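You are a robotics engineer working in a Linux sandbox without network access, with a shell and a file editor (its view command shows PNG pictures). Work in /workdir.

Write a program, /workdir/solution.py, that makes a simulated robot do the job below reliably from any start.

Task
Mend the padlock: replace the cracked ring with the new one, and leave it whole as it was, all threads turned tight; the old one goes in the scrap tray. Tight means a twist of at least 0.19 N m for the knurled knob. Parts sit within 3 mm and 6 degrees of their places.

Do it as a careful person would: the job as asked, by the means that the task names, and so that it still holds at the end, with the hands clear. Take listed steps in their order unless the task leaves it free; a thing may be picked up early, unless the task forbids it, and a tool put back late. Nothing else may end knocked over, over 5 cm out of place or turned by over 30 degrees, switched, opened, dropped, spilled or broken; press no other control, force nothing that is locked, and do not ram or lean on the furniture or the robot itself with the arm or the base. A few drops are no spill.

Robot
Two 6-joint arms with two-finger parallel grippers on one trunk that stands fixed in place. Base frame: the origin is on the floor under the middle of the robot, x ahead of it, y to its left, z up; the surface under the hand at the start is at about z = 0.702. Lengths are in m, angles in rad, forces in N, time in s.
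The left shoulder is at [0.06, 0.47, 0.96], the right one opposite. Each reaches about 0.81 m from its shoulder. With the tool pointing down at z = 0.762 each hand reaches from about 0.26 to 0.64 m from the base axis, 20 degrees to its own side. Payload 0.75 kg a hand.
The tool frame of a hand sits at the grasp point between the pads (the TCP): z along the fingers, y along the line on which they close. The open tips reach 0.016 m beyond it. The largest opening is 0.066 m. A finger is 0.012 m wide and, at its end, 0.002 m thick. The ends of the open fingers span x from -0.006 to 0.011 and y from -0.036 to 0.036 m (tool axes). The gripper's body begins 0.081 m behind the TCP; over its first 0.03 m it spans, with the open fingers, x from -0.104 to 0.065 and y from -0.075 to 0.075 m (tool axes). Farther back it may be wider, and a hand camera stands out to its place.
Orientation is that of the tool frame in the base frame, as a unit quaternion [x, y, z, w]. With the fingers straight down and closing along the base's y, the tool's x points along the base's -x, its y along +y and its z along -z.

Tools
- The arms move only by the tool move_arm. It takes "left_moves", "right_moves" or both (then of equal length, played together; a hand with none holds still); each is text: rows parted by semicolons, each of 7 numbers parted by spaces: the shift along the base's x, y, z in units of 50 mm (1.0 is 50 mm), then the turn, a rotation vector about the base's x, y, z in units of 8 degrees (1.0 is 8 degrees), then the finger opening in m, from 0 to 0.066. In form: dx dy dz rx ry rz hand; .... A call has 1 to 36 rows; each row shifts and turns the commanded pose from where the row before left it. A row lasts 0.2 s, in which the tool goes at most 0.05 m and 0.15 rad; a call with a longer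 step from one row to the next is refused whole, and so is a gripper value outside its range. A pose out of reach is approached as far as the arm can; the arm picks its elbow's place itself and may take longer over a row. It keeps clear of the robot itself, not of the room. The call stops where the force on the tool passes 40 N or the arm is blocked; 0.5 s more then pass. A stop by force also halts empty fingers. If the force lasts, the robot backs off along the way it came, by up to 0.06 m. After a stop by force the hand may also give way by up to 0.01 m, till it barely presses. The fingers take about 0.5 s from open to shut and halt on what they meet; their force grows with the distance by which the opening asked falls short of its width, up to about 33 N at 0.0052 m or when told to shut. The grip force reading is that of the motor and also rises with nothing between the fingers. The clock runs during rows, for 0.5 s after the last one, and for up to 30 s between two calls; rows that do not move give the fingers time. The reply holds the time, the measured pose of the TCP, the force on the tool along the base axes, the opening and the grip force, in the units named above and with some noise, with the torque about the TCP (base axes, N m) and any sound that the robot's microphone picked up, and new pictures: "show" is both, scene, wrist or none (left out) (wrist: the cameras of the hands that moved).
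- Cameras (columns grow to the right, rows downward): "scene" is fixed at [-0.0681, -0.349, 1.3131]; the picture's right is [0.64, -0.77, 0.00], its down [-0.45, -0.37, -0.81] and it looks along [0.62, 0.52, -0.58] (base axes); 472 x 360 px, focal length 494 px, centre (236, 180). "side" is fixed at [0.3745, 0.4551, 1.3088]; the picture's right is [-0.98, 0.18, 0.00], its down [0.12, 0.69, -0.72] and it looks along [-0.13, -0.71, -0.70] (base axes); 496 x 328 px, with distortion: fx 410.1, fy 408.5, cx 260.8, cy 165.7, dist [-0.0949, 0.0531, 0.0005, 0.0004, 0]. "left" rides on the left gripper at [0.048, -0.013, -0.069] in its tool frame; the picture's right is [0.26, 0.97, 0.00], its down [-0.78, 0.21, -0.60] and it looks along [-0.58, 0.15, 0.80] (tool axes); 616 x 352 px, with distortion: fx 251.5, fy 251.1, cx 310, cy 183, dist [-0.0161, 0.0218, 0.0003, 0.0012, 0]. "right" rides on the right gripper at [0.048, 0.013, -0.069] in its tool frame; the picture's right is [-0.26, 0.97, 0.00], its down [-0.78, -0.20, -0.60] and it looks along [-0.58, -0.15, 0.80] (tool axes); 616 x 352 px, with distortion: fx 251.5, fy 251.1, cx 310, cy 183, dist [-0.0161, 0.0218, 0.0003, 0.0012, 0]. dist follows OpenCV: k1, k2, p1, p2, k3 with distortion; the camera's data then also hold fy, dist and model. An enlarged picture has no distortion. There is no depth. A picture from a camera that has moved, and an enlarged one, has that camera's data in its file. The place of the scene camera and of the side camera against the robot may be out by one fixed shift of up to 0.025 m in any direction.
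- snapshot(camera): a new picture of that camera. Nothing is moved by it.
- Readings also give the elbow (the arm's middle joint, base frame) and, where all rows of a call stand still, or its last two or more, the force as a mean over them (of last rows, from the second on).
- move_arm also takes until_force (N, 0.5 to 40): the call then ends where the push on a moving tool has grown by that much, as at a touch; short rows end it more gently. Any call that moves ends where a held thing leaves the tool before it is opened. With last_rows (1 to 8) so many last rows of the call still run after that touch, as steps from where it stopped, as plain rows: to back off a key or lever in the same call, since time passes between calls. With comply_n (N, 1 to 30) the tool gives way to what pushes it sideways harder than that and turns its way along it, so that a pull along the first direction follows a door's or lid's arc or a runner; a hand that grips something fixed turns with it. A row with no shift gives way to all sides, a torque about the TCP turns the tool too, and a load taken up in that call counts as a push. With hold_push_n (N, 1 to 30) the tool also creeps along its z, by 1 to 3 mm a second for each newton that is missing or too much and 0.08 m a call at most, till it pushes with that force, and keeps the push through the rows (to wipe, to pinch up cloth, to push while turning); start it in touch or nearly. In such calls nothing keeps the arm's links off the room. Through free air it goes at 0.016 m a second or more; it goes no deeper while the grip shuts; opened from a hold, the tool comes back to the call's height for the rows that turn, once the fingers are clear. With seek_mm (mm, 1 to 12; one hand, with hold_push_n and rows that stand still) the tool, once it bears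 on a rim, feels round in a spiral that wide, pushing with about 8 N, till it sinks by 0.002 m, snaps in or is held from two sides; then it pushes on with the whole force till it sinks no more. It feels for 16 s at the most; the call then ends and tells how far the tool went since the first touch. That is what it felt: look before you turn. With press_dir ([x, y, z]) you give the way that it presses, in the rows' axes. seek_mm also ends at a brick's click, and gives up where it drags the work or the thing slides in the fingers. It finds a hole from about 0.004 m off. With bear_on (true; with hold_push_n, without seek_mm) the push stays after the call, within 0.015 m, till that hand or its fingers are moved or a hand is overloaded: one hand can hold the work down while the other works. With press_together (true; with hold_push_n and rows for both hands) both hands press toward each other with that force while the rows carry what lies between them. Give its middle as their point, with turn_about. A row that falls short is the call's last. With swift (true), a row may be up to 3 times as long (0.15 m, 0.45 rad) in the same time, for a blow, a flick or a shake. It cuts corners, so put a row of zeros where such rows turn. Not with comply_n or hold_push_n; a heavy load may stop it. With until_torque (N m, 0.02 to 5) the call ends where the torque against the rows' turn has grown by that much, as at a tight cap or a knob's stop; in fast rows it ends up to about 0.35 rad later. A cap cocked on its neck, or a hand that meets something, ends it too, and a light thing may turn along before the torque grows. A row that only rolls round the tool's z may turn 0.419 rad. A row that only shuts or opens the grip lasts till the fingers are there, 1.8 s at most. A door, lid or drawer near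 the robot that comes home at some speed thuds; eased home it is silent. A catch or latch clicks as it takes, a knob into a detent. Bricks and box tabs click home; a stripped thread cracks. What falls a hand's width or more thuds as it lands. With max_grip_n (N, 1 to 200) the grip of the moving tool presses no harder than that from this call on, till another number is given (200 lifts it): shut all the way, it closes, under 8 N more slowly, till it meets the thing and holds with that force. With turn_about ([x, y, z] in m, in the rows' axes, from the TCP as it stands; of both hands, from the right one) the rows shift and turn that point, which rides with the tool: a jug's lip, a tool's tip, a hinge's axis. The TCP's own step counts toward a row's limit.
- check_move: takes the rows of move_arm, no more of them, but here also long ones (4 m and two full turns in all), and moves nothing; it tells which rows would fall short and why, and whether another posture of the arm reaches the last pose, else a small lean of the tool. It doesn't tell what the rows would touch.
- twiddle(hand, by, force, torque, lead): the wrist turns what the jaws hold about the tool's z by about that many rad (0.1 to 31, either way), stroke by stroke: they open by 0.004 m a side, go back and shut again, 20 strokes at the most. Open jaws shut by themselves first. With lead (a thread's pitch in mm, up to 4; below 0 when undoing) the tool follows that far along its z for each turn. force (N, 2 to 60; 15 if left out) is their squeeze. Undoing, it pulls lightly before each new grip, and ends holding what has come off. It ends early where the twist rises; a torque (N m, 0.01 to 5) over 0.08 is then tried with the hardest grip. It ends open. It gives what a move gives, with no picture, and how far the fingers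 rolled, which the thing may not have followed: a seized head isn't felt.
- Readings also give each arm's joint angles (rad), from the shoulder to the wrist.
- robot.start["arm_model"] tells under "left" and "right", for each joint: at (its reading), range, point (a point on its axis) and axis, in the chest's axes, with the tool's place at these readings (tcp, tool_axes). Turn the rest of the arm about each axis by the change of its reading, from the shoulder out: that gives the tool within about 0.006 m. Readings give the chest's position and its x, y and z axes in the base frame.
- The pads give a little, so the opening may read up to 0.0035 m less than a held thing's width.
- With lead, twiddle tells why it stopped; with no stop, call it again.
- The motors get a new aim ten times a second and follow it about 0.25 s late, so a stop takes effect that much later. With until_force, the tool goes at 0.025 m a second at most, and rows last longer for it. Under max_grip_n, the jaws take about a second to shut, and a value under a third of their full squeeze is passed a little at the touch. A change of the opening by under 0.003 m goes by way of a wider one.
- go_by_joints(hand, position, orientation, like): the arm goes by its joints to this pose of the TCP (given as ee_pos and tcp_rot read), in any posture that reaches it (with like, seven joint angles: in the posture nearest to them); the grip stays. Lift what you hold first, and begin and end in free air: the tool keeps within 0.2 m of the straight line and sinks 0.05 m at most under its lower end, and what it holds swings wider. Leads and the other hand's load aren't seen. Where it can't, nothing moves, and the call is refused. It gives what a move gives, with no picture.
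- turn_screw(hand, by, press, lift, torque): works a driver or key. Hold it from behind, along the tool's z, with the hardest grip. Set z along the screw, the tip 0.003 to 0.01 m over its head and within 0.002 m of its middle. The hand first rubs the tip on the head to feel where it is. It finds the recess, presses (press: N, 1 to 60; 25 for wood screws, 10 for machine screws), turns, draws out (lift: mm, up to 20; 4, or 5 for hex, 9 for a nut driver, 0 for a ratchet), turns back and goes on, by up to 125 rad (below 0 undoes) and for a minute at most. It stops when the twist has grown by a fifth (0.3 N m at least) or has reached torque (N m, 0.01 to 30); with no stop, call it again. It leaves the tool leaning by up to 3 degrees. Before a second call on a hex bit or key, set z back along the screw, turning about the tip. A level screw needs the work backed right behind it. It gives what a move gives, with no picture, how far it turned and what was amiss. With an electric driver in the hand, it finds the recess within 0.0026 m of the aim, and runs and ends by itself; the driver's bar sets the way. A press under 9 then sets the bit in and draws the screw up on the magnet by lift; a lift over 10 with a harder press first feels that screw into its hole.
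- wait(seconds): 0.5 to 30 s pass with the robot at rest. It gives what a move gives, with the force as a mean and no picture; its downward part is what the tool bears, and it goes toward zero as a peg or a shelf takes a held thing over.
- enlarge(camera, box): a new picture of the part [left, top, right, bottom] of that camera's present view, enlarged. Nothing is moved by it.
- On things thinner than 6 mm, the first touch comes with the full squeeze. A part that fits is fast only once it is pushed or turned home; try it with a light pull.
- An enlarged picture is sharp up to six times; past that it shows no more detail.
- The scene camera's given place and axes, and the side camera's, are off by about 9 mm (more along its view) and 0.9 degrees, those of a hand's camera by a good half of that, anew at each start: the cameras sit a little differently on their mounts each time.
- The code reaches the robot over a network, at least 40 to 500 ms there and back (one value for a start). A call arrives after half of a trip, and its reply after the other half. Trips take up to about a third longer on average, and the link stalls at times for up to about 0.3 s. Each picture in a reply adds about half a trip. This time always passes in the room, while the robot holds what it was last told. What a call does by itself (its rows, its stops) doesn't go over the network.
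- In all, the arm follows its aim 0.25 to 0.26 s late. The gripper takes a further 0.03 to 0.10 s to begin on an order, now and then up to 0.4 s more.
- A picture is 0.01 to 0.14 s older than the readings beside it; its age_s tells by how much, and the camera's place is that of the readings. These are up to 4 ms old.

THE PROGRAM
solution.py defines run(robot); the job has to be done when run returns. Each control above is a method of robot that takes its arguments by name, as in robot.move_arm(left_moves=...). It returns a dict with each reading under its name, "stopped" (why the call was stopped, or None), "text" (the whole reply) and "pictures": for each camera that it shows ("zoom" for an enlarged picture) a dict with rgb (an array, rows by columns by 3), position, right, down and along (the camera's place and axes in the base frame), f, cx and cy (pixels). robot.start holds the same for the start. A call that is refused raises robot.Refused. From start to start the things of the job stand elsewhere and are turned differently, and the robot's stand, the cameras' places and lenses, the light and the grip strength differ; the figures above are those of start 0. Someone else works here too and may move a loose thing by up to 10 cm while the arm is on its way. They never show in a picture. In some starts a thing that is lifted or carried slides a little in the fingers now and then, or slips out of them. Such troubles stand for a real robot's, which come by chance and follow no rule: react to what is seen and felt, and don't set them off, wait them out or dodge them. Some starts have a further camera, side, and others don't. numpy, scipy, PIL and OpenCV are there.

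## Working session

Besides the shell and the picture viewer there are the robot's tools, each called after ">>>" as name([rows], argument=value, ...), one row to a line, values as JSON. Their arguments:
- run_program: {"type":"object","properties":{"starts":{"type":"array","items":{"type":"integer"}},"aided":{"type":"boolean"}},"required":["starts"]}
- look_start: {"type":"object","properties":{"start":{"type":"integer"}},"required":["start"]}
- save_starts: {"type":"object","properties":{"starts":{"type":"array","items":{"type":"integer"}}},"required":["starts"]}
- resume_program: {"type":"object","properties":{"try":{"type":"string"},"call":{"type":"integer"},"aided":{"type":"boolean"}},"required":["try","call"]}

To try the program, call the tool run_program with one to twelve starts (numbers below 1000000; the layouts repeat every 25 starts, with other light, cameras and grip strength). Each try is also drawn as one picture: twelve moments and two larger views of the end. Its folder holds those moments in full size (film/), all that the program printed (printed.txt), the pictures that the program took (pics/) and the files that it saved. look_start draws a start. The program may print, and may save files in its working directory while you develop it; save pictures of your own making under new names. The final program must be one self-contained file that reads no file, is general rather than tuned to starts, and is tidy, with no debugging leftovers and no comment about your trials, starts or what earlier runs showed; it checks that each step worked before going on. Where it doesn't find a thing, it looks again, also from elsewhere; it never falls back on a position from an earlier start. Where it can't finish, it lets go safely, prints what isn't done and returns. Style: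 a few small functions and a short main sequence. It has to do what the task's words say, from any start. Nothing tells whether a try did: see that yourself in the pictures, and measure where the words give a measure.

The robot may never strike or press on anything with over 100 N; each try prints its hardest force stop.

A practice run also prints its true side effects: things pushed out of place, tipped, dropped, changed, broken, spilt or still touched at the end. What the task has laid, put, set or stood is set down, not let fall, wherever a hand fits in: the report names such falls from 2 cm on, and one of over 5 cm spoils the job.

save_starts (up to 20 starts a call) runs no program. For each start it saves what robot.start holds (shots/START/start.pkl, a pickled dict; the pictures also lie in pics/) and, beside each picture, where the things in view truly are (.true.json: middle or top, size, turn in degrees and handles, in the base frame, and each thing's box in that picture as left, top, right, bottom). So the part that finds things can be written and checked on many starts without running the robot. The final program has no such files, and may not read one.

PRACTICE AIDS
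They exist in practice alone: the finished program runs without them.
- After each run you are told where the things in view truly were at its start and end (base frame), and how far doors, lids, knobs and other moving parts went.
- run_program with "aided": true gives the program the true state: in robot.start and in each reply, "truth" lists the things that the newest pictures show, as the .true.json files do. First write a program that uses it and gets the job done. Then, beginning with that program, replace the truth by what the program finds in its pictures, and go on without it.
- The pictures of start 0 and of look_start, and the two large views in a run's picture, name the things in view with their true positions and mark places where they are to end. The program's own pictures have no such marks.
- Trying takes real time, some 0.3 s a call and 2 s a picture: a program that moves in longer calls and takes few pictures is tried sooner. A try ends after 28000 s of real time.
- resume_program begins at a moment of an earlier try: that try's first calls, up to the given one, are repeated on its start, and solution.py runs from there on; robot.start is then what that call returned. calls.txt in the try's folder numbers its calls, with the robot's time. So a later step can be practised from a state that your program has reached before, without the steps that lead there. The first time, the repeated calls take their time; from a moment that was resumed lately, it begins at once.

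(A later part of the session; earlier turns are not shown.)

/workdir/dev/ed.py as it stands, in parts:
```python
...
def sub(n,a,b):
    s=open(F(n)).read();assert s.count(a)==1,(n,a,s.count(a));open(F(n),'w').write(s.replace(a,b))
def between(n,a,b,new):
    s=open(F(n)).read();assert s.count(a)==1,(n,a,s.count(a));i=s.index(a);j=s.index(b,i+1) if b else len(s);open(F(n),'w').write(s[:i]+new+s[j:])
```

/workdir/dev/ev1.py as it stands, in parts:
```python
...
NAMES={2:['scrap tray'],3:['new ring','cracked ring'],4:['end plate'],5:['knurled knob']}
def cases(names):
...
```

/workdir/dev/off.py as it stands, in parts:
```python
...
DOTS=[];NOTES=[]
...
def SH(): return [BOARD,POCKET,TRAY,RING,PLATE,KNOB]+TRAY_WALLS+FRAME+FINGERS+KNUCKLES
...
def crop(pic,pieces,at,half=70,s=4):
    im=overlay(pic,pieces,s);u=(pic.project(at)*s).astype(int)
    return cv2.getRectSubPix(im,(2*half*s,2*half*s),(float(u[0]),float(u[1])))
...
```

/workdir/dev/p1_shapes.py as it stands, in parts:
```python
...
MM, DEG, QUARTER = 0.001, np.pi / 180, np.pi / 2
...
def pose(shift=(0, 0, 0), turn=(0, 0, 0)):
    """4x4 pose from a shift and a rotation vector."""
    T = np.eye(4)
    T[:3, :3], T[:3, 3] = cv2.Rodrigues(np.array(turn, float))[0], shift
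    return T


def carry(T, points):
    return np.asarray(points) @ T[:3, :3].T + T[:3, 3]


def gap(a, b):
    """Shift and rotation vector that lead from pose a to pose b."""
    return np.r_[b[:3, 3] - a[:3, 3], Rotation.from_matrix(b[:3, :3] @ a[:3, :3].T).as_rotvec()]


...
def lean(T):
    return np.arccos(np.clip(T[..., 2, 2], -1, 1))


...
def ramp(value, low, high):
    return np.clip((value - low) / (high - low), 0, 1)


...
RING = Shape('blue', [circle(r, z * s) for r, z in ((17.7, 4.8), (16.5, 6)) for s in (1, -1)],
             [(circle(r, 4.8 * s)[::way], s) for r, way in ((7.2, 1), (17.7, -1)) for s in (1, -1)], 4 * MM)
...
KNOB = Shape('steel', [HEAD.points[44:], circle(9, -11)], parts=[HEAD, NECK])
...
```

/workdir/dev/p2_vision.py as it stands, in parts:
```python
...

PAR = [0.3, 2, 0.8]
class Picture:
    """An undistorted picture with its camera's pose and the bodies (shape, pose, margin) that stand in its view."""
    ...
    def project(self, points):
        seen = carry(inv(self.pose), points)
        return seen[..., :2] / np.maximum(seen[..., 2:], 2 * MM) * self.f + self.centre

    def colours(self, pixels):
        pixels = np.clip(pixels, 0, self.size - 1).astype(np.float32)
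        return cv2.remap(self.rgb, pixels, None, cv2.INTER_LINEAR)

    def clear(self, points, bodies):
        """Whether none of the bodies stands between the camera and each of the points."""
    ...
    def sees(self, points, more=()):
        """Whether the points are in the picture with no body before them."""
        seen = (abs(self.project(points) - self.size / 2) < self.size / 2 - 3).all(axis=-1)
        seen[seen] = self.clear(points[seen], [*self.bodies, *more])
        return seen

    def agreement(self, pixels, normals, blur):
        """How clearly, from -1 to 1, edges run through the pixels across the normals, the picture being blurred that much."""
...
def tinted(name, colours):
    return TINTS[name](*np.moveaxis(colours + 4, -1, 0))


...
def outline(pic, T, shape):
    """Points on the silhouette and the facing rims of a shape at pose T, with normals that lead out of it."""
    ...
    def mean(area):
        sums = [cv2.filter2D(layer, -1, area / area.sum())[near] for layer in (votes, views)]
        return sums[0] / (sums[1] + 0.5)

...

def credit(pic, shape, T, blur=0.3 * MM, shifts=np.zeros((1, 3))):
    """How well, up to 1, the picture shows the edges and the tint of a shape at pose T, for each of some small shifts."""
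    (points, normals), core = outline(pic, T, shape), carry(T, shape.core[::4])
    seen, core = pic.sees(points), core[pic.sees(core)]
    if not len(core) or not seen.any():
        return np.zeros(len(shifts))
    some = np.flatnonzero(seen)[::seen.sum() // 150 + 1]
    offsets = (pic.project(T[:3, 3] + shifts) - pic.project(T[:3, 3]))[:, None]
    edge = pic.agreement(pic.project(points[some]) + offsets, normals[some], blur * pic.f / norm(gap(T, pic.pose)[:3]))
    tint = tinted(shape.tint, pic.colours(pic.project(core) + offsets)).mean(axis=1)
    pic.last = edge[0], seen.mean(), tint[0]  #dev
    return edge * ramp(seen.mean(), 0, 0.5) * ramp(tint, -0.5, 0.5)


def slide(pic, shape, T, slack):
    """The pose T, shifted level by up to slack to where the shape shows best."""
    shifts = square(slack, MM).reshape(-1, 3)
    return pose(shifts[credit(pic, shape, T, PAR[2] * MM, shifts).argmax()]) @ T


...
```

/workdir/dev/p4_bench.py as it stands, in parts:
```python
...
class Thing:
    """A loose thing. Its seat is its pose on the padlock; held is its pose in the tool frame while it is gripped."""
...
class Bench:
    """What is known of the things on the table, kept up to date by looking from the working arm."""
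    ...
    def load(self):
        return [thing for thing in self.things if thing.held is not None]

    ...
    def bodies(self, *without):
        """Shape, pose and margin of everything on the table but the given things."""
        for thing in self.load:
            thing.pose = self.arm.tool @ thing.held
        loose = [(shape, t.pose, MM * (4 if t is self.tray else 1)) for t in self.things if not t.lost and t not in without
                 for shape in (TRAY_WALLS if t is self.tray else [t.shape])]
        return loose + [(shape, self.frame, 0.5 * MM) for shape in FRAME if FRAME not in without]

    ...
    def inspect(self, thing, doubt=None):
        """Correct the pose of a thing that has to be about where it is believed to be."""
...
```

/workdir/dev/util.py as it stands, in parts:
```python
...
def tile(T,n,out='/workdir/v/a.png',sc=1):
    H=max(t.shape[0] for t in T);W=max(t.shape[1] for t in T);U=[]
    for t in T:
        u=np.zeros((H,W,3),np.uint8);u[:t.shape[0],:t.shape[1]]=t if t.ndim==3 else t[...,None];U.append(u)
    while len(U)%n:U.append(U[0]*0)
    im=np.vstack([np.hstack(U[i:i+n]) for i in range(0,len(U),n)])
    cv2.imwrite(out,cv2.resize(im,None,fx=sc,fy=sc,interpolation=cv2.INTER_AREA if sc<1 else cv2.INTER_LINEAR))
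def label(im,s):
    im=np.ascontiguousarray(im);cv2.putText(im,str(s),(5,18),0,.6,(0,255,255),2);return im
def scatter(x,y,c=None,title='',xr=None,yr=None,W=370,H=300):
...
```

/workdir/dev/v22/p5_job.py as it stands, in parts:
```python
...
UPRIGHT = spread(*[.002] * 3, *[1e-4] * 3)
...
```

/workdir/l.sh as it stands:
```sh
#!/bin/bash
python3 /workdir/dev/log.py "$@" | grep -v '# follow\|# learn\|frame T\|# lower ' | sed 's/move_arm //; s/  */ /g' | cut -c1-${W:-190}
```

```bash
cd /workdir && cat dev/off.py dev/util.py dev/ev2.py dev/ev3.py dev/grab.py dev/mock.py
```

```text
# offline helpers: load the program's parts with dev hooks
import sys,json;sys.path.insert(0,'/workdir/dev')
from util import *
DOTS=[];NOTES=[]
def NOTE(n,**k): NOTES.append((n,k))
def DEBUG(pic,pixels,good): DOTS.append((pic,pixels,good))
for f in sorted(glob.glob('/workdir/dev/p[0-9]_*.py')): exec(compile(open(f).read(),f,'exec'))
def draw(pic,dots=None,s=1):
    im=cv2.resize(pic.rgb[...,::-1].astype(np.uint8),None,fx=s,fy=s)
    for p,px,good in (dots if dots is not None else [d for d in DOTS if d[0] is pic][-1:]):
        for u,g in zip(px,good): cv2.circle(im,tuple((((u+.5)*s-.5)*8).round().astype(int)),6,(0,255,0) if g else (0,0,255),-1,cv2.LINE_AA,3)
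    return im
class Fake:
    def __init__(s,start): s.start=start
def truth(L,name,upto=None):
    for n,k,r in L[:upto][::-1]:
        for t in r.get('truth') or []:
            if t['name']==name: return t
def shot_truth(s):
    return {t['name']:t for f in sorted(glob.glob(f'/workdir/shots/{s}/pics/*.true.json')) for t in json.load(open(f))['things']}
def yaw(T): return np.degrees(np.arctan2(T[1,0],T[0,0]))
def fmt(T): return '%s yaw %.1f tilt %.1f'%(np.round(T[:3,3]*1000,1),yaw(T),np.degrees(lean(T)))
class Halt(BaseException): pass
class Replay:
    """plays a log back to the program; raises Halt after call `upto`"""
    Refused=RuntimeError
    def __init__(s,L,upto=None):
        s.start=L[0][2];s.calls=[e for e in L[1:] if e[0] not in('note','dots')];s.c=0;s.upto=upto or len(s.calls)
    def __getattr__(s,n):
        def g(**k):
            if s.c>=s.upto: raise Halt()
            m,kk,r=s.calls[s.c];s.c+=1
            assert m==n,(s.c,m,n)
            return r
        return g
def overlay(pic,pieces,s=2):
    im=draw(pic,[],s)
    for sh,T in pieces:
        for u in pic.project(outline(pic,T,sh)[0]): cv2.circle(im,tuple((((u+.5)*s-.5)*8).round().astype(int)),7,(0,255,0),-1,cv2.LINE_AA,3)
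    return im
def SAVE(*a): pass
def RESTORE(b): return False
def SKIP(*a): return False
def SH(): return [BOARD,POCKET,TRAY,RING,PLATE,KNOB]+TRAY_WALLS+FRAME+FINGERS+KNUCKLES
def problems(name):
    P=pickle.load(open('/workdir/dev/loc/%s.pkl'%name,'rb'))
    for p in P:
        d=p['pic'];pic=Picture.__new__(Picture);pic.__dict__.update(d);pic.rgb=d['rgb'].astype('f');pic.bodies=[(SH()[i],T,m) for i,T,m in d['bodies']];p['pic']=pic;p['name']=name
    return P
def crop(pic,pieces,at,half=70,s=4):
    im=overlay(pic,pieces,s);u=(pic.project(at)*s).astype(int)
    return cv2.getRectSubPix(im,(2*half*s,2*half*s),(float(u[0]),float(u[1])))
def SEEK(*a): pass
import pickle,numpy as np,cv2,glob
from scipy.spatial.transform import Rotation as Rot
np.set_printoptions(precision=4,suppress=True,linewidth=220)
J=[0,1,3,4,5,6]
def load(n,keep=False):
    n=str(n).split('.');f=glob.glob('/workdir/runs/%03d_%s/log.pkl'%(int(n[0]),'start'+n[1] if n[1:] else '*'))[0]; return [e for e in pickle.load(open(f,'rb')) if keep or e[0]!='dots0']
def fk(m,q,jac=False):
    R=np.eye(3);t=np.array([0,0,.96]);ax=[];pt=[]
    for a,j in zip(q,J):
        p=np.array(m['point'][j]);x=np.array(m['axis'][j]);x=x/np.linalg.norm(x)
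        ax.append(R@x);pt.append(R@p+t)
        r=Rot.from_rotvec(x*(a-m['at'][j])).as_matrix()
        t=t+R@(p-r@p);R=R@r
    P=R@m['tcp']+t;Rt=Rot.from_matrix(R@np.array(m['tool_axes']).T).as_matrix()
    if jac: return P,Rt,np.array([np.r_[np.cross(a,P-p),a] for a,p in zip(ax,pt)]).T
    return P,Rt
def ik(m,p,R,q):
    q=np.array(q,float)
    for i in range(30):
        P,Rt,Jc=fk(m,q,True)
        e=np.r_[p-P,Rot.from_matrix(R@Rt.T).as_rotvec()]
        q+=np.linalg.solve(Jc.T@Jc+1e-7*np.eye(6),Jc.T@e)
        if abs(e).max()<1e-7:break
    return q

def tile(T,n,out='/workdir/v/a.png',sc=1):
    H=max(t.shape[0] for t in T);W=max(t.shape[1] for t in T);U=[]
    for t in T:
        u=np.zeros((H,W,3),np.uint8);u[:t.shape[0],:t.shape[1]]=t if t.ndim==3 else t[...,None];U.append(u)
    while len(U)%n:U.append(U[0]*0)
    im=np.vstack([np.hstack(U[i:i+n]) for i in range(0,len(U),n)])
    cv2.imwrite(out,cv2.resize(im,None,fx=sc,fy=sc,interpolation=cv2.INTER_AREA if sc<1 else cv2.INTER_LINEAR))
def label(im,s):
    im=np.ascontiguousarray(im);cv2.putText(im,str(s),(5,18),0,.6,(0,255,255),2);return im
def scatter(x,y,c=None,title='',xr=None,yr=None,W=370,H=300):
    im=np.full((H,W,3),255,np.uint8);x=np.array(x,float);y=np.array(y,float)
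    xr=xr or (x.min()-1e-9,x.max());yr=yr or (y.min()-1e-9,y.max())
    X=lambda v:int(30+(v-xr[0])/(xr[1]-xr[0])*(W-40));Y=lambda v:int(H-20-(v-yr[0])/(yr[1]-yr[0])*(H-40))
    for r,ax in((xr,0),(yr,1)):
        st=10**np.floor(np.log10((r[1]-r[0])/2));st*=5 if (r[1]-r[0])/st>16 else 2 if (r[1]-r[0])/st>8 else 1
        for v in np.arange(np.ceil(r[0]/st)*st,r[1]+1e-9,st):
            if ax: cv2.line(im,(30,Y(v)),(W-10,Y(v)),(210,)*3);cv2.putText(im,'%.3g'%v,(0,Y(v)+4),0,.38,(0,0,0))
            else: cv2.line(im,(X(v),20),(X(v),H-20),(210,)*3);cv2.putText(im,'%.3g'%v,(X(v)-8,H-5),0,.38,(0,0,0))
    col=cv2.applyColorMap((np.clip(np.zeros(len(x)) if c is None else c,0,1)*255).astype(np.uint8)[:,None],cv2.COLORMAP_JET)[:,0]
    for a,b,k in zip(x,y,col): cv2.circle(im,(X(a),Y(b)),3,k.tolist(),-1)
    cv2.putText(im,title,(40,14),0,.5,(0,0,0));return im
__name__='x'
exec(open('/workdir/dev/ev1.py').read())
import time
rng=np.random.default_rng(0)
def rest(shape,T,bodies):
    b=Bench.__new__(Bench);b.bodies=lambda t:bodies;t=Thing.__new__(Thing);t.shape=shape;return b.rest(t,T)
def attitudes(shape):
    if shape in(PLATE,TRAY): return [spun(y) for y in ABOUT/2]
    return [spun(y)@pitched(t*DEG) for t,st in((0,24),(25,4),(90,1),(180,24)) for y in ABOUT[::st]]
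def search(pic,shape,at,solids,N=5):
    base={}
    G=[]
    for A in attitudes(shape):
        k=round(lean(A)/1.57)
        if k not in base: base[k]=rest(shape,pose(at)@A,solids)[:3,3]
        G.append(pose(base[k])@A)
    S=sorted([slide(pic,shape,T,.02)+(T,) for T in G],key=lambda s:-s[0]);F=[]
    for s,sh,T in S[:N]:
        T=refine(pic,shape,pose(sh)@T,np.eye(4),ASKEW,6)
        d=distance(carry(T,np.vstack([shape.points,shape.core])),solids+GROUND).min()
        F.append((credit(pic,shape,T)*ramp(abs(d),7*MM,3.5*MM),T,pic.last,d,s))
    return F
R=[]
for p in cases(sys.argv[2:]):
    if p['held']: continue
    shape=SH()[p['shape']];pic=p['pic'];solids=pic.bodies[4:]
    if shape is KNOB and p['miss']<.003 and p['res'][1][2,3]>.07 and rng.random()<.85: continue
    tr=[(norm(p['truth'][m]['centre']-p['B']-p['tries'][0][0][:3,3]),m) for m in NAMES[p['shape']] if m in p['truth']]
    jobs=[]
    if tr and min(tr)[0]<.035:
        t=p['truth'][min(tr)[1]];c=t['centre']-p['B'];jobs.append((shape,c+np.r_[rng.uniform(-.01,.01,2),0],c,t))
    else: jobs.append((shape,p['tries'][0][0][:3,3],None,None))
    u=rng.uniform([100,60],[500,200]);ray=pic.pose[:3,:3]@np.r_[(u-pic.centre)/pic.f,1];g=pic.pose[:3,3]-ray*pic.pose[2,3]/ray[2]
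    if norm(g-pic.pose[:3,3])<.2 and all(norm(pic.project(p['truth'][m]['centre']-p['B'])-u)>130 for _,m in tr): jobs.append((shape,g,None,None))
    for shape,at,c,t in jobs:
        t0=time.time();F=search(pic,shape,at,solids);DOTS.clear()
        R.append(dict(name=p['name'],call=p['c'],shape=p['shape'],F=F,c=c,t=t,time=time.time()-t0))
pickle.dump(R,open('/tmp/ev2_%s.pkl'%sys.argv[1],'wb'))
__name__='x'
exec(open('/workdir/dev/ev1.py').read())
R=sum([pickle.load(open(f,'rb')) for f in glob.glob('/tmp/ev2_*.pkl')],[])
def ok(r,T):
    if r['c'] is None: return False
    tl=lean(T)/DEG;tl=min(tl,180-tl) if r['shape']!=5 else tl
    return norm(T[:3,3]-r['c'])<.006 and abs(tl-r['t']['tilt'])<12
for s in (2,3,4,5):
    Q=[(r,max(r['F'],key=lambda f:f[0])) for r in R if r['shape']==s]
    P=[f for r,f in Q if ok(r,f[1])];N=[f for r,f in Q if r['c'] is None]
    print(NAMES[s][0],'pos',len(P),np.percentile([f[0] for f in P],[0,3,10,50]).round(2),'tint',np.percentile([f[2][2] for f in P],[0,3,10,50]).round(2),'neg',len(N),np.percentile([f[0] for f in N] or [0],[50,75,90,97,100]).round(2),'time %.1f'%np.mean([r['time'] for r,f in Q]))
    for r,f in Q:
        if r['c'] is not None and (not ok(r,f[1]) or f[0]<.5) or r['c'] is None and f[0]>.45: print('   ',r['name'],r['call'],'%.2f'%f[0],np.round(f[2],2),'d%.0f'%(f[3]*1000),fmt(f[1]),'|',r['c'] is not None and ((r['c']*1000).round(),r['t']['tilt']))
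# replay a run and pickle every locate() problem: grab.py RUN.START ...
import sys;sys.path.insert(0,'/workdir/dev')
from util import *
from off import Replay,Halt
for name in sys.argv[1:]:
    n,s=name.split('.');src=open('/workdir/runs/%03d_start%s/solution.py'%(int(n),s)).read()
    G={'__name__':'x'};exec(src,G);L=load(name);R=Replay(L);R.resumed=False;out=[];G['print']=lambda *a:0
    loc=G['locate'];SH=G['_SHAPES']();init=G['Bench'].__init__
    def i2(b,r): init(b,r);G['B']=b
    G['Bench'].__init__=i2
    def l2(pic,shape,tries,*a):
        res=loc(pic,shape,tries,*a);tr={t['name']:t for t in R.calls[R.c-1][2].get('truth') or []}
        out.append(dict(c=R.c,pic=dict(pic.__dict__,rgb=pic.rgb.astype('f2'),bodies=[(SH.index(s),P,m) for s,P,m in pic.bodies]),shape=SH.index(shape),tries=tries,res=res,truth=tr,tool=G['B'].arm.tool,held=bool(G['B'].load)));return res
    G['locate']=l2
    try: G['_run'](R)
    except (Halt,Exception) as e: print(name,repr(e))
    pickle.dump(out,open('/workdir/dev/loc/%s.pkl'%name,'wb'))
# kinematic mock: tests the planners on all layouts
exec(open('/workdir/dev/off.py').read())
import time
class M:
    Refused=RuntimeError
    def __init__(s,st): s.start=pickle.load(open(f'/workdir/shots/{st}/start.pkl','rb'))
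def send(a,aims,**o):
    B.rows+=len(aims)+4
    for q in aims:
        T=a.tool_at(q-a.sag);pts=hand_points(round(max(a.grip,a.opening),3))
        c=distance(carry(T,pts),B.bodies(min(B.things[:4],key=lambda t:norm(t.pose[:3,3]-T[:3,3])-(t.held is not None)))+GROUND).min()
        if c<-.001: B.warn.add('hit %.0f %s'%(c*1000,sys._getframe(2).f_code.co_name))
        if (q!=np.clip(q,*a.limits)).any(): B.warn.add('limit')
    a.stopped=None
    if 'until_torque' in o: B.knob.pose=raised(B.knob.pose,-RISE)
    a.aim=aims[-1];a.read=a.aim-a.sag;a.opening=a.grip;a.twist=1;a.pull=6*(norm(B.knob.pose[:2,3])<.005 and .079<B.knob.pose[2,3]<.088 and a.grip==0)
    if a.grip==0: a.opening=min(B.things,key=lambda t:norm(t.pose[:3,3]-a.tool[:3,3])-(t.held is not None)).shape.size[1]
def jump(a,q): a.aim=q+a.sag;a.read=a.aim-a.sag
Arm.send=send;Arm.jump=jump;FRICTION=FRICTION*0
def inspect(b,t,doubt=None):
    b.bodies();b.rows+=2
    if t.held is None and doubt is None and t is not b.tray and not (t is b.new and norm(t.pose[:3,3]-b.ring0)<.001): t.pose=b.rest(t,t.pose)
    t.read=True;t.lost=False
Bench.inspect=inspect;Bench.look=lambda b:None;scene=lambda *a,**k:None
def setup(st,rng=None):
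    global B
    tr=shot_truth(st);B=b=Bench(M(st));b.rows=0;b.warn=set();c=np.array(tr['mending board']['centre']);c[2]=.712
    for a in b.arms:a.rough_board=pose(c);a.views=[0]
    b.arms.sort(key=lambda a:norm(a.shoulder));b.employ(b.arms[0])
    for t,n in((b.new,'new ring'),(b.tray,'scrap tray')):
        p=tr[n]['centre']-c;d=np.where(abs(p[:2])-[.085,.17]==(abs(p[:2])-[.085,.17]).max(),np.sign(p[:2]),0)
        t.pose=pose(p,np.cross([0,0,1],[*d,0])*tr[n]['tilt']*DEG)@spun((tr[n]['yaw']+90*(t is b.new))*DEG);t.lost=False
    b.ring0=b.new.pose[:3,3].copy()
    return b
def go(st,b):
    NOTES.clear();t=time.time();out='';arms=''
    try:
        for step, thing in ((set_aside, b.knob), (set_aside, b.plate), (scrap, b.old),(fit_on, b.new), (fit_on, b.plate), (screw_on, b.knob)):
            if not persist(b,step,thing): raise Trouble(thing.name)
            arms+=b.arm.name[0]
        persist(b,withdraw)
    except Trouble as e: out='FAIL %s'%e
    s=' '.join('%s(%d,%d)%s'%(n[0],k['T'][0,3]*1000,k['T'][1,3]*1000,'/%d'%(180.5-lean(k['tool'])/DEG) if lean(k['tool'])<3.1 else '') for n,k in NOTES if n in('pick','set down'))
    print(st,arms,'%.1fs sim %ds'%(time.time()-t,b.rows*.2),s,out,b.warn or '')
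if __name__=='__main__':
  for st in [int(a) for a in sys.argv[1:]] or range(25): go(st,setup(st))
```

```bash
cd /workdir && export OMP_NUM_THREADS=1 OPENBLAS_NUM_THREADS=1 && cat > dev/ev4.py <<'E'
# Bench.inspect on logged cases
__name__='x'
exec(open('/workdir/dev/ev1.py').read())
import time
R=[]
class A: pass
for p in cases(sys.argv[2:]):
    shape=SH()[p['shape']];pic=p['pic'];pic.streaks={};T0=p['tries'][0][0]
    tr=[(norm(p['truth'][m]['centre']-p['B']-T0[:3,3]),m) for m in NAMES[p['shape']] if m in p['truth']]
    t=p['truth'][min(tr)[1]] if tr else None
    b=Bench.__new__(Bench);b.bodies=lambda *a:pic.bodies[4:];b.close_up=lambda *a:pic;b.arm=A();b.arm.tool=p['tool'];b.new=None
    th=Thing.__new__(Thing);th.shape=shape;th.pose=T0;th.held=inv(p['tool'])@T0 if p['held'] else None;th.name='x';th.least_credit=-1;th.read=th.lost=False;th.grasp=np.eye(4)
    up=shape is KNOB and not p['held'] and T0[2,3]>.07
    t0=time.time();b.inspect(th,UPRIGHT if up else None);DOTS.clear();sc=[k['share'] for n,k in NOTES if n=='inspect'][-1];NOTES.clear()
    R.append(dict(name=p['name'],call=p['c'],shape=p['shape'],held=p['held'],up=up,T=th.pose,T0=T0,score=sc,old=p['res'],c=t and t['centre']-p['B'],t=t,time=time.time()-t0))
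pickle.dump(R,open('/tmp/ev4_%s.pkl'%sys.argv[1],'wb'))
E
cat > dev/ev5.py <<'E'
__name__='x'
exec(open('/workdir/dev/ev1.py').read())
R=sum([pickle.load(open(f,'rb')) for f in glob.glob('/tmp/ev4_*.pkl')],[])
for s in (2,3,4,5):
  for h,u in((0,0),(1,0),(0,1)):
    Q=[r for r in R if (r['shape'],r['held'] and s!=2,r['up'])==(s,h,u)]
    P=[r for r in Q if r['t'] and norm(r['T0'][:3,3]-r['c'])<.01];N=[r for r in Q if not r['t'] or norm(r['T'][:3,3]-r['c'])>.008]
    if not P: continue
    e=np.array([r['T'][:3,3]-r['c'] for r in P])*1e3;eo=np.array([r['old'][1][:3,3]-r['c'] for r in P])*1e3
    print(NAMES[s][0],'held'*h,'up'*u,len(P),'score',np.percentile([r['score'] for r in P],[0,3,10,50]).round(2),'err',e.mean(0).round(1),e.std(0).round(2),'old',eo.mean(0).round(1),eo.std(0).round(2),'t%.2f'%np.mean([r['time'] for r in P]))
    print('    neg',[(r['name'],r['call'],round(float(r['score']),2)) for r in N if r['score']>.2])
    print('    bad',[(r['name'],r['call'],round(float(r['score']),2),((r['T'][:3,3]-r['c'])*1e3).round(1).tolist(),round(lean(r['T'])/DEG),r['t']['tilt']) for r in P if norm(r['T'][:3,3]-r['c'])>.003 or r['score']<(.35 if s==5 else .5) or abs(min(lean(r['T'])/DEG,180-lean(r['T'])/DEG)-r['t']['tilt'])>6])
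E
N=$(ls dev/loc | sed 's/.pkl//'); python3 dev/ev4.py a $(echo "$N" | head -10) & python3 dev/ev4.py b $(echo "$N" | tail -n +11); wait; python3 dev/ev5.py
```

```text
scrap tray   49 score [0.5  0.52 0.57 0.81] err [-0.3 -0.3 -0.5] [1.49 0.67 2.23] old [ 0.  -0.2 -0.1] [1.4  1.15 1.44] t0.09
    neg [('22.11', 16, 0.62), ('22.11', 100, 0.63)]
    bad [('18.7', 150, 0.5, [2.1, -0.8, -2.9], 2, 0), ('18.7', 155, 0.5, [1.9, -0.3, -1.6], 5, 0), ('18.7', 212, 0.56, [2.4, -2.0, 2.2], 7, 10), ('19.23', 136, 0.79, [-2.8, -1.2, 0.7], 1, 0), ('22.11', 16, 0.62, [-2.7, 0.5, -10.4], 0, 0), ('22.11', 100, 0.63, [-3.1, 0.5, -10.0], 1, 0), ('22.22', 16, 0.73, [-0.9, 0.7, 1.8], 0, 8), ('22.22', 179, 0.74, [-0.1, -0.1, -3.7], 6, 8)]
new ring   107 score [0.35 0.37 0.45 0.92] err [-0.3 -0.4  0.6] [1.18 1.31 1.77] old [-0.5 -0.4  1. ] [1.79 2.04 2.45] t0.22
    neg [('18.7', 230, 0.2), ('18.7', 276, 0.6), ('18.7', 292, 0.63), ('18.7', 308, 0.61), ('18.7', 324, 0.62), ('18.7', 340, 0.57), ('18.7', 356, 0.46), ('18.7', 372, 0.51), ('18.7', 388, 0.55), ('19.3', 145, 0.32), ('22.11', 67, 0.3), ('22.11', 292, 0.21), ('22.11', 325, 0.25), ('22.11', 361, 0.24), ('22.11', 374, 0.38), ('22.11', 381, 0.2), ('22.11', 390, 0.23), ('22.11', 407, 0.24), ('22.11', 420, 0.46), ('22.11', 423, 0.21), ('22.11', 437, 0.26), ('22.11', 450, 0.44), ('22.11', 486, 0.61), ('22.11', 489, 0.56)]
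    bad [('18.1', 105, 0.93, [-0.8, -0.2, 1.3], 0, 9), ('18.20', 104, 0.67, [-2.1, -1.5, 3.1], 22, 30), ('19.11', 118, 0.42, [-1.4, -2.5, -0.8], 8, 20), ('19.11', 128, 0.46, [1.6, -0.7, -4.1], 1, 20), ('19.19', 100, 0.85, [-2.2, 0.1, 3.3], 0, 25), ('19.4', 99, 0.93, [-1.0, -0.3, 0.6], 0, 9), ('22.11', 29, 0.38, [0.6, -2.8, 5.1], 0, 20), ('22.11', 46, 0.36, [1.4, -2.4, 5.2], 0, 20), ('22.11', 64, 0.35, [0.7, -2.9, 5.3], 0, 20), ('22.11', 113, 0.37, [1.4, -2.3, 5.1], 0, 20), ('22.11', 130, 0.36, [1.4, -2.2, 5.0], 0, 20), ('22.11', 262, 0.48, [-1.0, 0.2, 0.2], 0, 0), ('22.11', 305, 0.44, [-1.4, -1.3, -2.3], 6, 19), ('22.11', 338, 0.43, [-2.0, -1.7, -1.6], 5, 19), ('22.11', 374, 0.38, [-7.0, -5.1, 2.8], 1, 19), ('22.11', 420, 0.46, [-4.8, -7.0, 9.0], 6, 19), ('22.11', 450, 0.44, [-4.2, -6.3, 8.1], 6, 19), ('22.11', 476, 0.39, [-4.2, -3.8, -0.2], 7, 19), ('22.22', 189, 0.65, [-0.4, 1.5, -0.4], 0, 9)]
new ring held  65 score [0.27 0.41 0.46 0.88] err [-0.1  0.4  0.7] [0.87 0.95 0.87] old [-0.1  0.4  0.7] [0.9  0.95 0.98] t0.12
    neg [('22.11', 638, 0.27)]
    bad [('18.1', 93, 0.46, [0.6, 0.9, 0.5], 1, 1), ('18.7', 85, 0.51, [1.0, 1.5, 0.2], 11, 2), ('19.11', 138, 0.62, [4.6, 2.1, -0.6], 17, 21), ('19.13', 95, 0.49, [-0.7, -0.2, 1.2], 2, 1), ('22.11', 270, 0.43, [-0.1, 0.6, 0.3], 1, 1), ('22.11', 501, 0.45, [-0.6, -0.2, 0.5], 6, 6), ('22.11', 546, 0.44, [-0.5, -0.4, 0.8], 2, 1), ('22.11', 591, 0.39, [-0.8, 0.2, 1.3], 1, 1), ('22.11', 638, 0.27, [-3.6, 6.4, 5.6], 5, 14), ('22.18', 158, 0.49, [-0.5, -0.6, 0.7], 1, 1), ('22.18', 198, 0.46, [-0.1, -0.8, 1.7], 2, 1), ('22.22', 176, 0.41, [-0.1, 0.9, -0.3], 1, 0)]
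end plate   69 score [0.63 0.64 0.79 0.85] err [0.2 0.1 0.1] [0.48 0.38 0.38] old [0.2 0.1 0.2] [0.5  0.39 0.52] t0.18
    neg [('18.7', 58, 0.34)]
    bad []
end plate held  50 score [0.61 0.67 0.73 0.8 ] err [0.  0.1 0.4] [0.6  0.47 0.59] old [0.1 0.1 0.4] [0.61 0.47 0.59] t0.11
    neg []
    bad []
knurled knob   47 score [0.18 0.27 0.4  0.55] err [-0.4 -0.1 -0.4] [1.99 1.93 1.54] old [-0.3  0.1  0.4] [1.98 1.54 1.56] t0.20
    neg [('22.18', 295, 0.41), ('22.18', 323, 0.24), ('22.18', 337, 0.48), ('22.18', 339, 0.51), ('22.18', 470, 0.38), ('22.22', 336, 0.67), ('22.22', 338, 0.28), ('22.22', 348, 0.3), ('22.22', 359, 0.35), ('22.22', 369, 0.33), ('22.22', 378, 0.34), ('22.22', 384, 0.31), ('22.22', 386, 0.32), ('22.22', 388, 0.43), ('22.22', 398, 0.3), ('22.22', 407, 0.37), ('22.22', 416, 0.33)]
    bad [('18.7', 55, 0.51, [3.0, 2.0, 0.1], 0, 0), ('19.0', 175, 0.65, [3.0, -0.5, -1.2], 17, 0), ('19.3', 55, 0.6, [3.7, 2.9, -4.4], 12, 0), ('19.7', 157, 0.63, [2.5, 1.1, -1.4], 13, 0), ('22.18', 361, 0.43, [-3.4, -0.5, -3.1], 0, 90), ('22.18', 367, 0.29, [-3.0, 2.9, -0.4], 90, 90), ('22.18', 373, 0.26, [-2.8, -0.7, -0.5], 90, 90), ('22.18', 375, 0.42, [-2.3, -5.5, -0.2], 90, 90), ('22.18', 381, 0.36, [-3.4, -5.6, -0.5], 90, 90), ('22.18', 383, 0.46, [-2.2, -5.2, -0.4], 90, 90), ('22.18', 389, 0.43, [-3.6, -5.6, -0.6], 90, 90), ('22.18', 391, 0.18, [-7.5, -3.4, -0.5], 90, 90), ('22.18', 407, 0.46, [-3.8, 1.8, -2.3], 4, 180), ('22.18', 413, 0.45, [-3.0, 1.7, -0.0], 0, 180), ('22.18', 419, 0.69, [-0.8, -0.5, 0.7], 180, 180), ('22.18', 470, 0.38, [-0.0, 0.6, -8.7], 65, 57), ('22.3', 111, 0.64, [2.2, 2.8, -1.9], 15, 0)]
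knurled knob held  47 score [0.38 0.38 0.44 0.55] err [-0.4 -0.   1. ] [0.71 1.01 0.7 ] old [-0.3  0.   1. ] [0.59 0.58 0.7 ] t0.12
    neg [('22.18', 398, 0.38)]
    bad [('22.18', 398, 0.38, [-3.0, -6.1, 4.5], 95, 90), ('22.18', 426, 0.62, [1.4, 1.5, -0.6], 178, 179)]
knurled knob  up 267 score [0.47 0.58 0.61 0.69] err [-0.5 -0.1  0.8] [0.9  0.7  0.36] old [-0.5 -0.2  0.8] [0.92 0.73 0.66] t0.12
    neg [('22.18', 287, 0.21)]
    bad [('19.11', 292, 0.59, [-6.0, -1.9, 0.6], 0, 0), ('19.11', 296, 0.57, [-5.9, -1.5, 1.6], 0, 0), ('19.11', 335, 0.56, [-6.3, -1.7, 1.7], 0, 0), ('19.11', 337, 0.65, [-6.5, -2.2, 1.7], 0, 0)]
```

```bash
cd /workdir && export OMP_NUM_THREADS=1 OPENBLAS_NUM_THREADS=1 && cat > dev/ev6.py <<'E'
__name__='x'
exec(open('/workdir/dev/ev1.py').read())
R=sum([pickle.load(open(f,'rb')) for f in glob.glob('/tmp/ev4_*.pkl')],[]);T=[]
for a in sys.argv[1:]:
    n,cs=a.split(':')
    for p in cases([n]):
        if str(p['c']) in cs.split(','):
            r=[r for r in R if r['name']==n and r['call']==p['c']][0];pic=p['pic'];sh=SH()[r['shape']]
            h=int(.8*sh.size[0]*pic.f/norm(pic.pose[:3,3]-r['T'][:3,3]))
            T.append(label(cv2.resize(crop(pic,[(sh,r['T'])],r['T'][:3,3],h,3),(330,330),interpolation=cv2.INTER_AREA),'%s %d %.2f'%(n,p['c'],r['score'])))
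tile(T,4)
E
python3 dev/ev6.py 18.7:55,85,276 19.0:175 19.3:55 19.7:157 22.3:111 19.19:100 18.1:105 19.11:118 22.11:591,16
```

```text
(no output)
```

View /workdir/v/a.png

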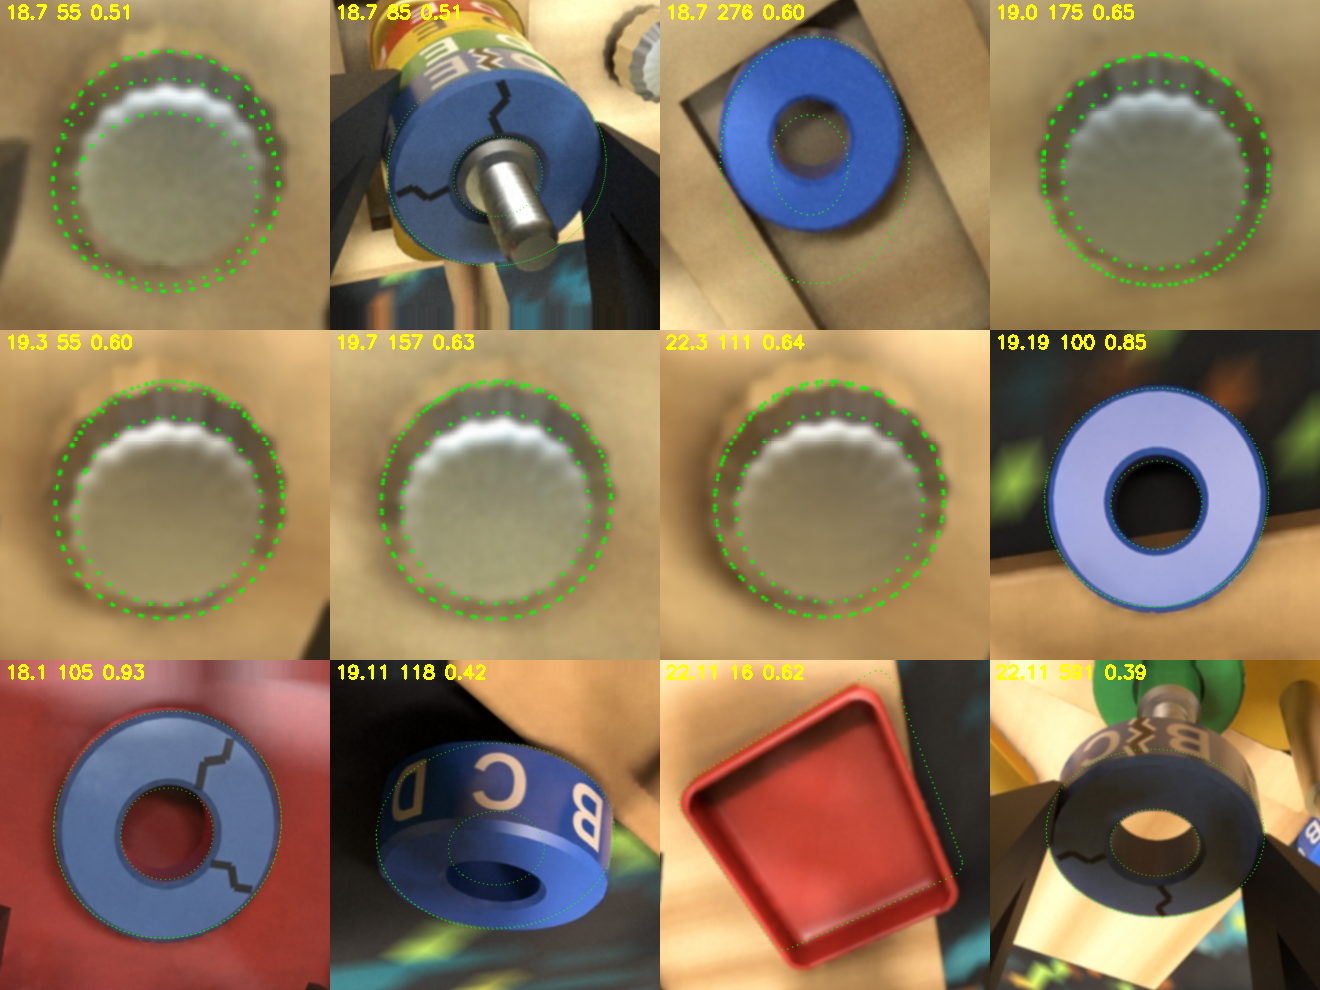

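```bash
cd /workdir && export OMP_NUM_THREADS=1 OPENBLAS_NUM_THREADS=1 && cat > /tmp/col.py <<'E'
__name__='x'
exec(open('/workdir/dev/ev1.py').read())
C=[]
for p in cases([f.split('/')[-1][:-4] for f in sorted(glob.glob('dev/loc/*.pkl'))]):
    if p['shape']==3 and p['miss']<.004:
        pic=p['pic'];T=p['res'][1];core=carry(T,RING.core[::4]);core=core[pic.sees(core)]
        if len(core): C.append(np.r_[np.median(pic.colours(pic.project(core)[None])[0],0)+4,p['who']=='new ring'])
C=np.array(C);r,g,b,n=C.T
tile([scatter(b/r,b/g,n*.9+.05,'b/g over b/r',W=500,H=400),scatter(b,b/g,n*.9+.05,'b/g over b',W=500,H=400)],2)
E
python3 /tmp/col.py
```

```text
(no output)
```

View /workdir/v/a.png

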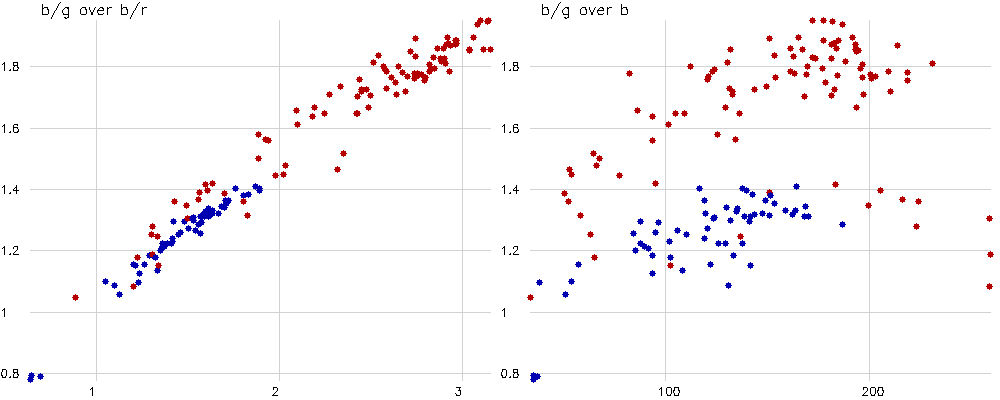

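```bash
cd /workdir && cat dev/ed.py && cat > /tmp/e.py <<'E'
exec(open('dev/ed.py').read())
sub(2,'PAR = [0.3, 2, 0.8]\n','')
sub(2,'PAR[1]','2')
between(2,'def credit(','def slide(','''def credit(pic, shape, T, colour=0.5, blur=0.3 * MM, shifts=np.zeros((1, 3))):
    """How well, up to 1, the picture shows the edges of a shape at pose T, for each of some small shifts.

    The wrong colour takes that share of it away."""
    (points, normals), core = outline(pic, T, shape), carry(T, shape.core[::4])
    seen, core = pic.sees(points), core[pic.sees(core)]
    if not len(core) or not seen.any():
        return np.zeros(len(shifts))
    some = np.flatnonzero(seen)[::seen.sum() // 150 + 1]
    offsets = (pic.project(T[:3, 3] + shifts) - pic.project(T[:3, 3]))[:, None]
    edge = pic.agreement(pic.project(points[some]) + offsets, normals[some], blur * pic.f / norm(gap(T, pic.pose)[:3]))
    tint = tinted(shape.tint, pic.colours(pic.project(core) + offsets)).mean(axis=1)
    return edge * ramp(seen.mean(), 0, 0.5) * (1 - colour * ramp(tint, 0.5, 0))


''')
E
python3 /tmp/e.py; sed -n '/^def credit/,$p' dev/p2_vision.py
```

```text
import glob
def F(n): return glob.glob('/workdir/dev/p%d_*.py'%n)[0]
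def sub(n,a,b):
    s=open(F(n)).read();assert s.count(a)==1,(n,a,s.count(a));open(F(n),'w').write(s.replace(a,b))
def between(n,a,b,new):
    s=open(F(n)).read();assert s.count(a)==1,(n,a,s.count(a));i=s.index(a);j=s.index(b,i+1) if b else len(s);open(F(n),'w').write(s[:i]+new+s[j:])
def credit(pic, shape, T, colour=0.5, blur=0.3 * MM, shifts=np.zeros((1, 3))):
    """How well, up to 1, the picture shows the edges of a shape at pose T, for each of some small shifts.

    The wrong colour takes that share of it away."""
    (points, normals), core = outline(pic, T, shape), carry(T, shape.core[::4])
    seen, core = pic.sees(points), core[pic.sees(core)]
    if not len(core) or not seen.any():
        return np.zeros(len(shifts))
    some = np.flatnonzero(seen)[::seen.sum() // 150 + 1]
    offsets = (pic.project(T[:3, 3] + shifts) - pic.project(T[:3, 3]))[:, None]
    edge = pic.agreement(pic.project(points[some]) + offsets, normals[some], blur * pic.f / norm(gap(T, pic.pose)[:3]))
    tint = tinted(shape.tint, pic.colours(pic.project(core) + offsets)).mean(axis=1)
    return edge * ramp(seen.mean(), 0, 0.5) * (1 - colour * ramp(tint, 0.5, 0))


def slide(pic, shape, T, slack):
    """The pose T, shifted level by up to slack to where the shape shows best."""
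    shifts = square(slack, MM).reshape(-1, 3)
    return pose(shifts[credit(pic, shape, T, PAR[2] * MM, shifts).argmax()]) @ T


def refine(pic, shape, T, doubt, reach=8, axes=np.eye(4)):
    """Credit and pose of a shape fitted from the guess T, whose doubt is given along the axes of another pose."""
    about = pose(T[:3, 3] - axes[:3, 3]) @ axes
    step = fit(pic, [(shape, inv(about) @ T)], about, doubt, reach)[0]
    T = about @ pose(step[:3], step[3:]) @ inv(about) @ T
    return credit(pic, shape, T)[0], T
```

```bash
cd /workdir && cat dev/lows.py dev/c1.py; python3 dev/lows.py 22 | cut -c1-260; ./l.sh 22.3 | grep -n 'STEP\|TROUBLE\|held' | cut -c1-150 | tail -32
```

```text
import sys;sys.path.insert(0,'/workdir/dev')
from util import *
import os
for d in sorted(sum([glob.glob('/workdir/runs/%03d_*'%int(r)) for r in sys.argv[1:]],[])):
    L=[e for e in pickle.load(open(d+'/log.pkl','rb')) if e[0]=='note'];out=[];cur=None
    for n,k,r in L:
        if r['text']=='STEP':
            if k['step'] in('fit_on','screw_on') and cur!=k: out.append('|'+k['thing'][0])
            cur=k
        if r['text']=='lowered' and cur['step'] in('fit_on','screw_on'): out.append('%.0f'%(-k['miss'][2]*1000))
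    print(os.path.basename(d),' '.join(out[:30]))
import sys;sys.path.insert(0,'/workdir/dev')
from show import *
T=[]
for a in sys.argv[1:]:
    if a[0]=='-': continue
    n,cs=a.split(':');P=pics(load(n))
    T+=[label(p[2],n+':'+str(p[0])) for p in P if str(p[0]) in cs.split(',')]
tile(T,2 if len(T)<5 else 3,sc=1.5 if len(T)<5 else 1)
022_start11 |n 6 6 6 6 6 7 17 7 6 6 6 6 15 15 16 17 15 17
022_start18 |n 0 |e 18 4 2 |k 2 0 1 2 1
022_start19 |n 1 |e 1 |k -1
022_start22 |n 11 10 12 11 11 12 10 -1 |e 0 |k
022_start23 
022_start3 |n 11 0 |e 4 4 4 5 4 5 5 5 5 5 5 5 |k 2
022_start6 |n -2
022_start8 |n 1 10 1 |e 0 |k -1
11:19 # STEP step=set_aside thing=knob
71:101 # held step=[ 0. 0. -0.8][ 0.4 -0.9 102.5]
78:111 # STEP step=set_aside thing=knob
79:111 # STEP step=set_aside thing=end plate
93:124 209.1 l [0.4533, 0.0983, 0.8309] F [1.4, -1.6, 1.2] M [0.02, 0.04, 0.03] g 0.0 23.1 j3 1.07 j6 0.78 stopped in row 7 (left hand): the held thin
94:124 # TROUBLE why=stopped in row 7 (left hand): the held thing left the tool; the commanded pose is now the measured one
95:124 # STEP step=set_aside thing=end plate
108:142 # held step=[ 0.7 0. -0.8][ 0.2 0.5 -0.2]
115:153 # STEP step=set_aside thing=end plate
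116:153 # STEP step=scrap thing=cracked ring
132:168 # held step=[ 0.1 0. -0.2][ 0.3 -0.1 11.9]
139:179 # STEP step=scrap thing=cracked ring
140:179 # STEP step=fit_on thing=new ring
157:193 # held step=[ 0.1 -0. 0.6][ -0.3 0.1 -107.9]
160:196 # held step=[ 0.1 -0. 0.6][ -0.3 0.1 -107.9]
169:214 # STEP step=fit_on thing=new ring
171:214 # STEP step=fit_on thing=end plate
184:225 # held step=[0.8 0. 0.6][-0.1 0.3 0.3]
186:228 # held step=[0.8 0. 0.6][-0.1 0.3 0.3]
229:279 # TROUBLE why=the end plate does not go over the spindle
230:279 # STEP step=fit_on thing=end plate
233:285 # held step=[0.8 0. 0.6][-0.1 0.3 0.3]
260:319 # TROUBLE why=the end plate does not go over the spindle
261:319 # STEP step=fit_on thing=end plate
262:321 439.2 l [0.4547, 0.097, 0.8279] F [-0.2, -0.8, 0.9] M [0.01, 0.04, 0.02] g 0.0 25.8 j3 1.06 j6 0.75 stopped in row 2 (left hand): the held thi
263:321 # TROUBLE why=stopped in row 2 (left hand): the held thing left the tool; the commanded pose is now the measured one
264:321 # STEP step=fit_on thing=end plate
267:328 # STEP step=screw_on thing=knob
279:337 # held step=[ 1. -0. 0.9][ 0.3 0.2 36.2]
281:339 # held step=[ 1. -0. 0.9][-0. -0. -0.]
287:348 # STEP step=screw_on thing=knob
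333:478 # STEP step=withdraw thing=
```

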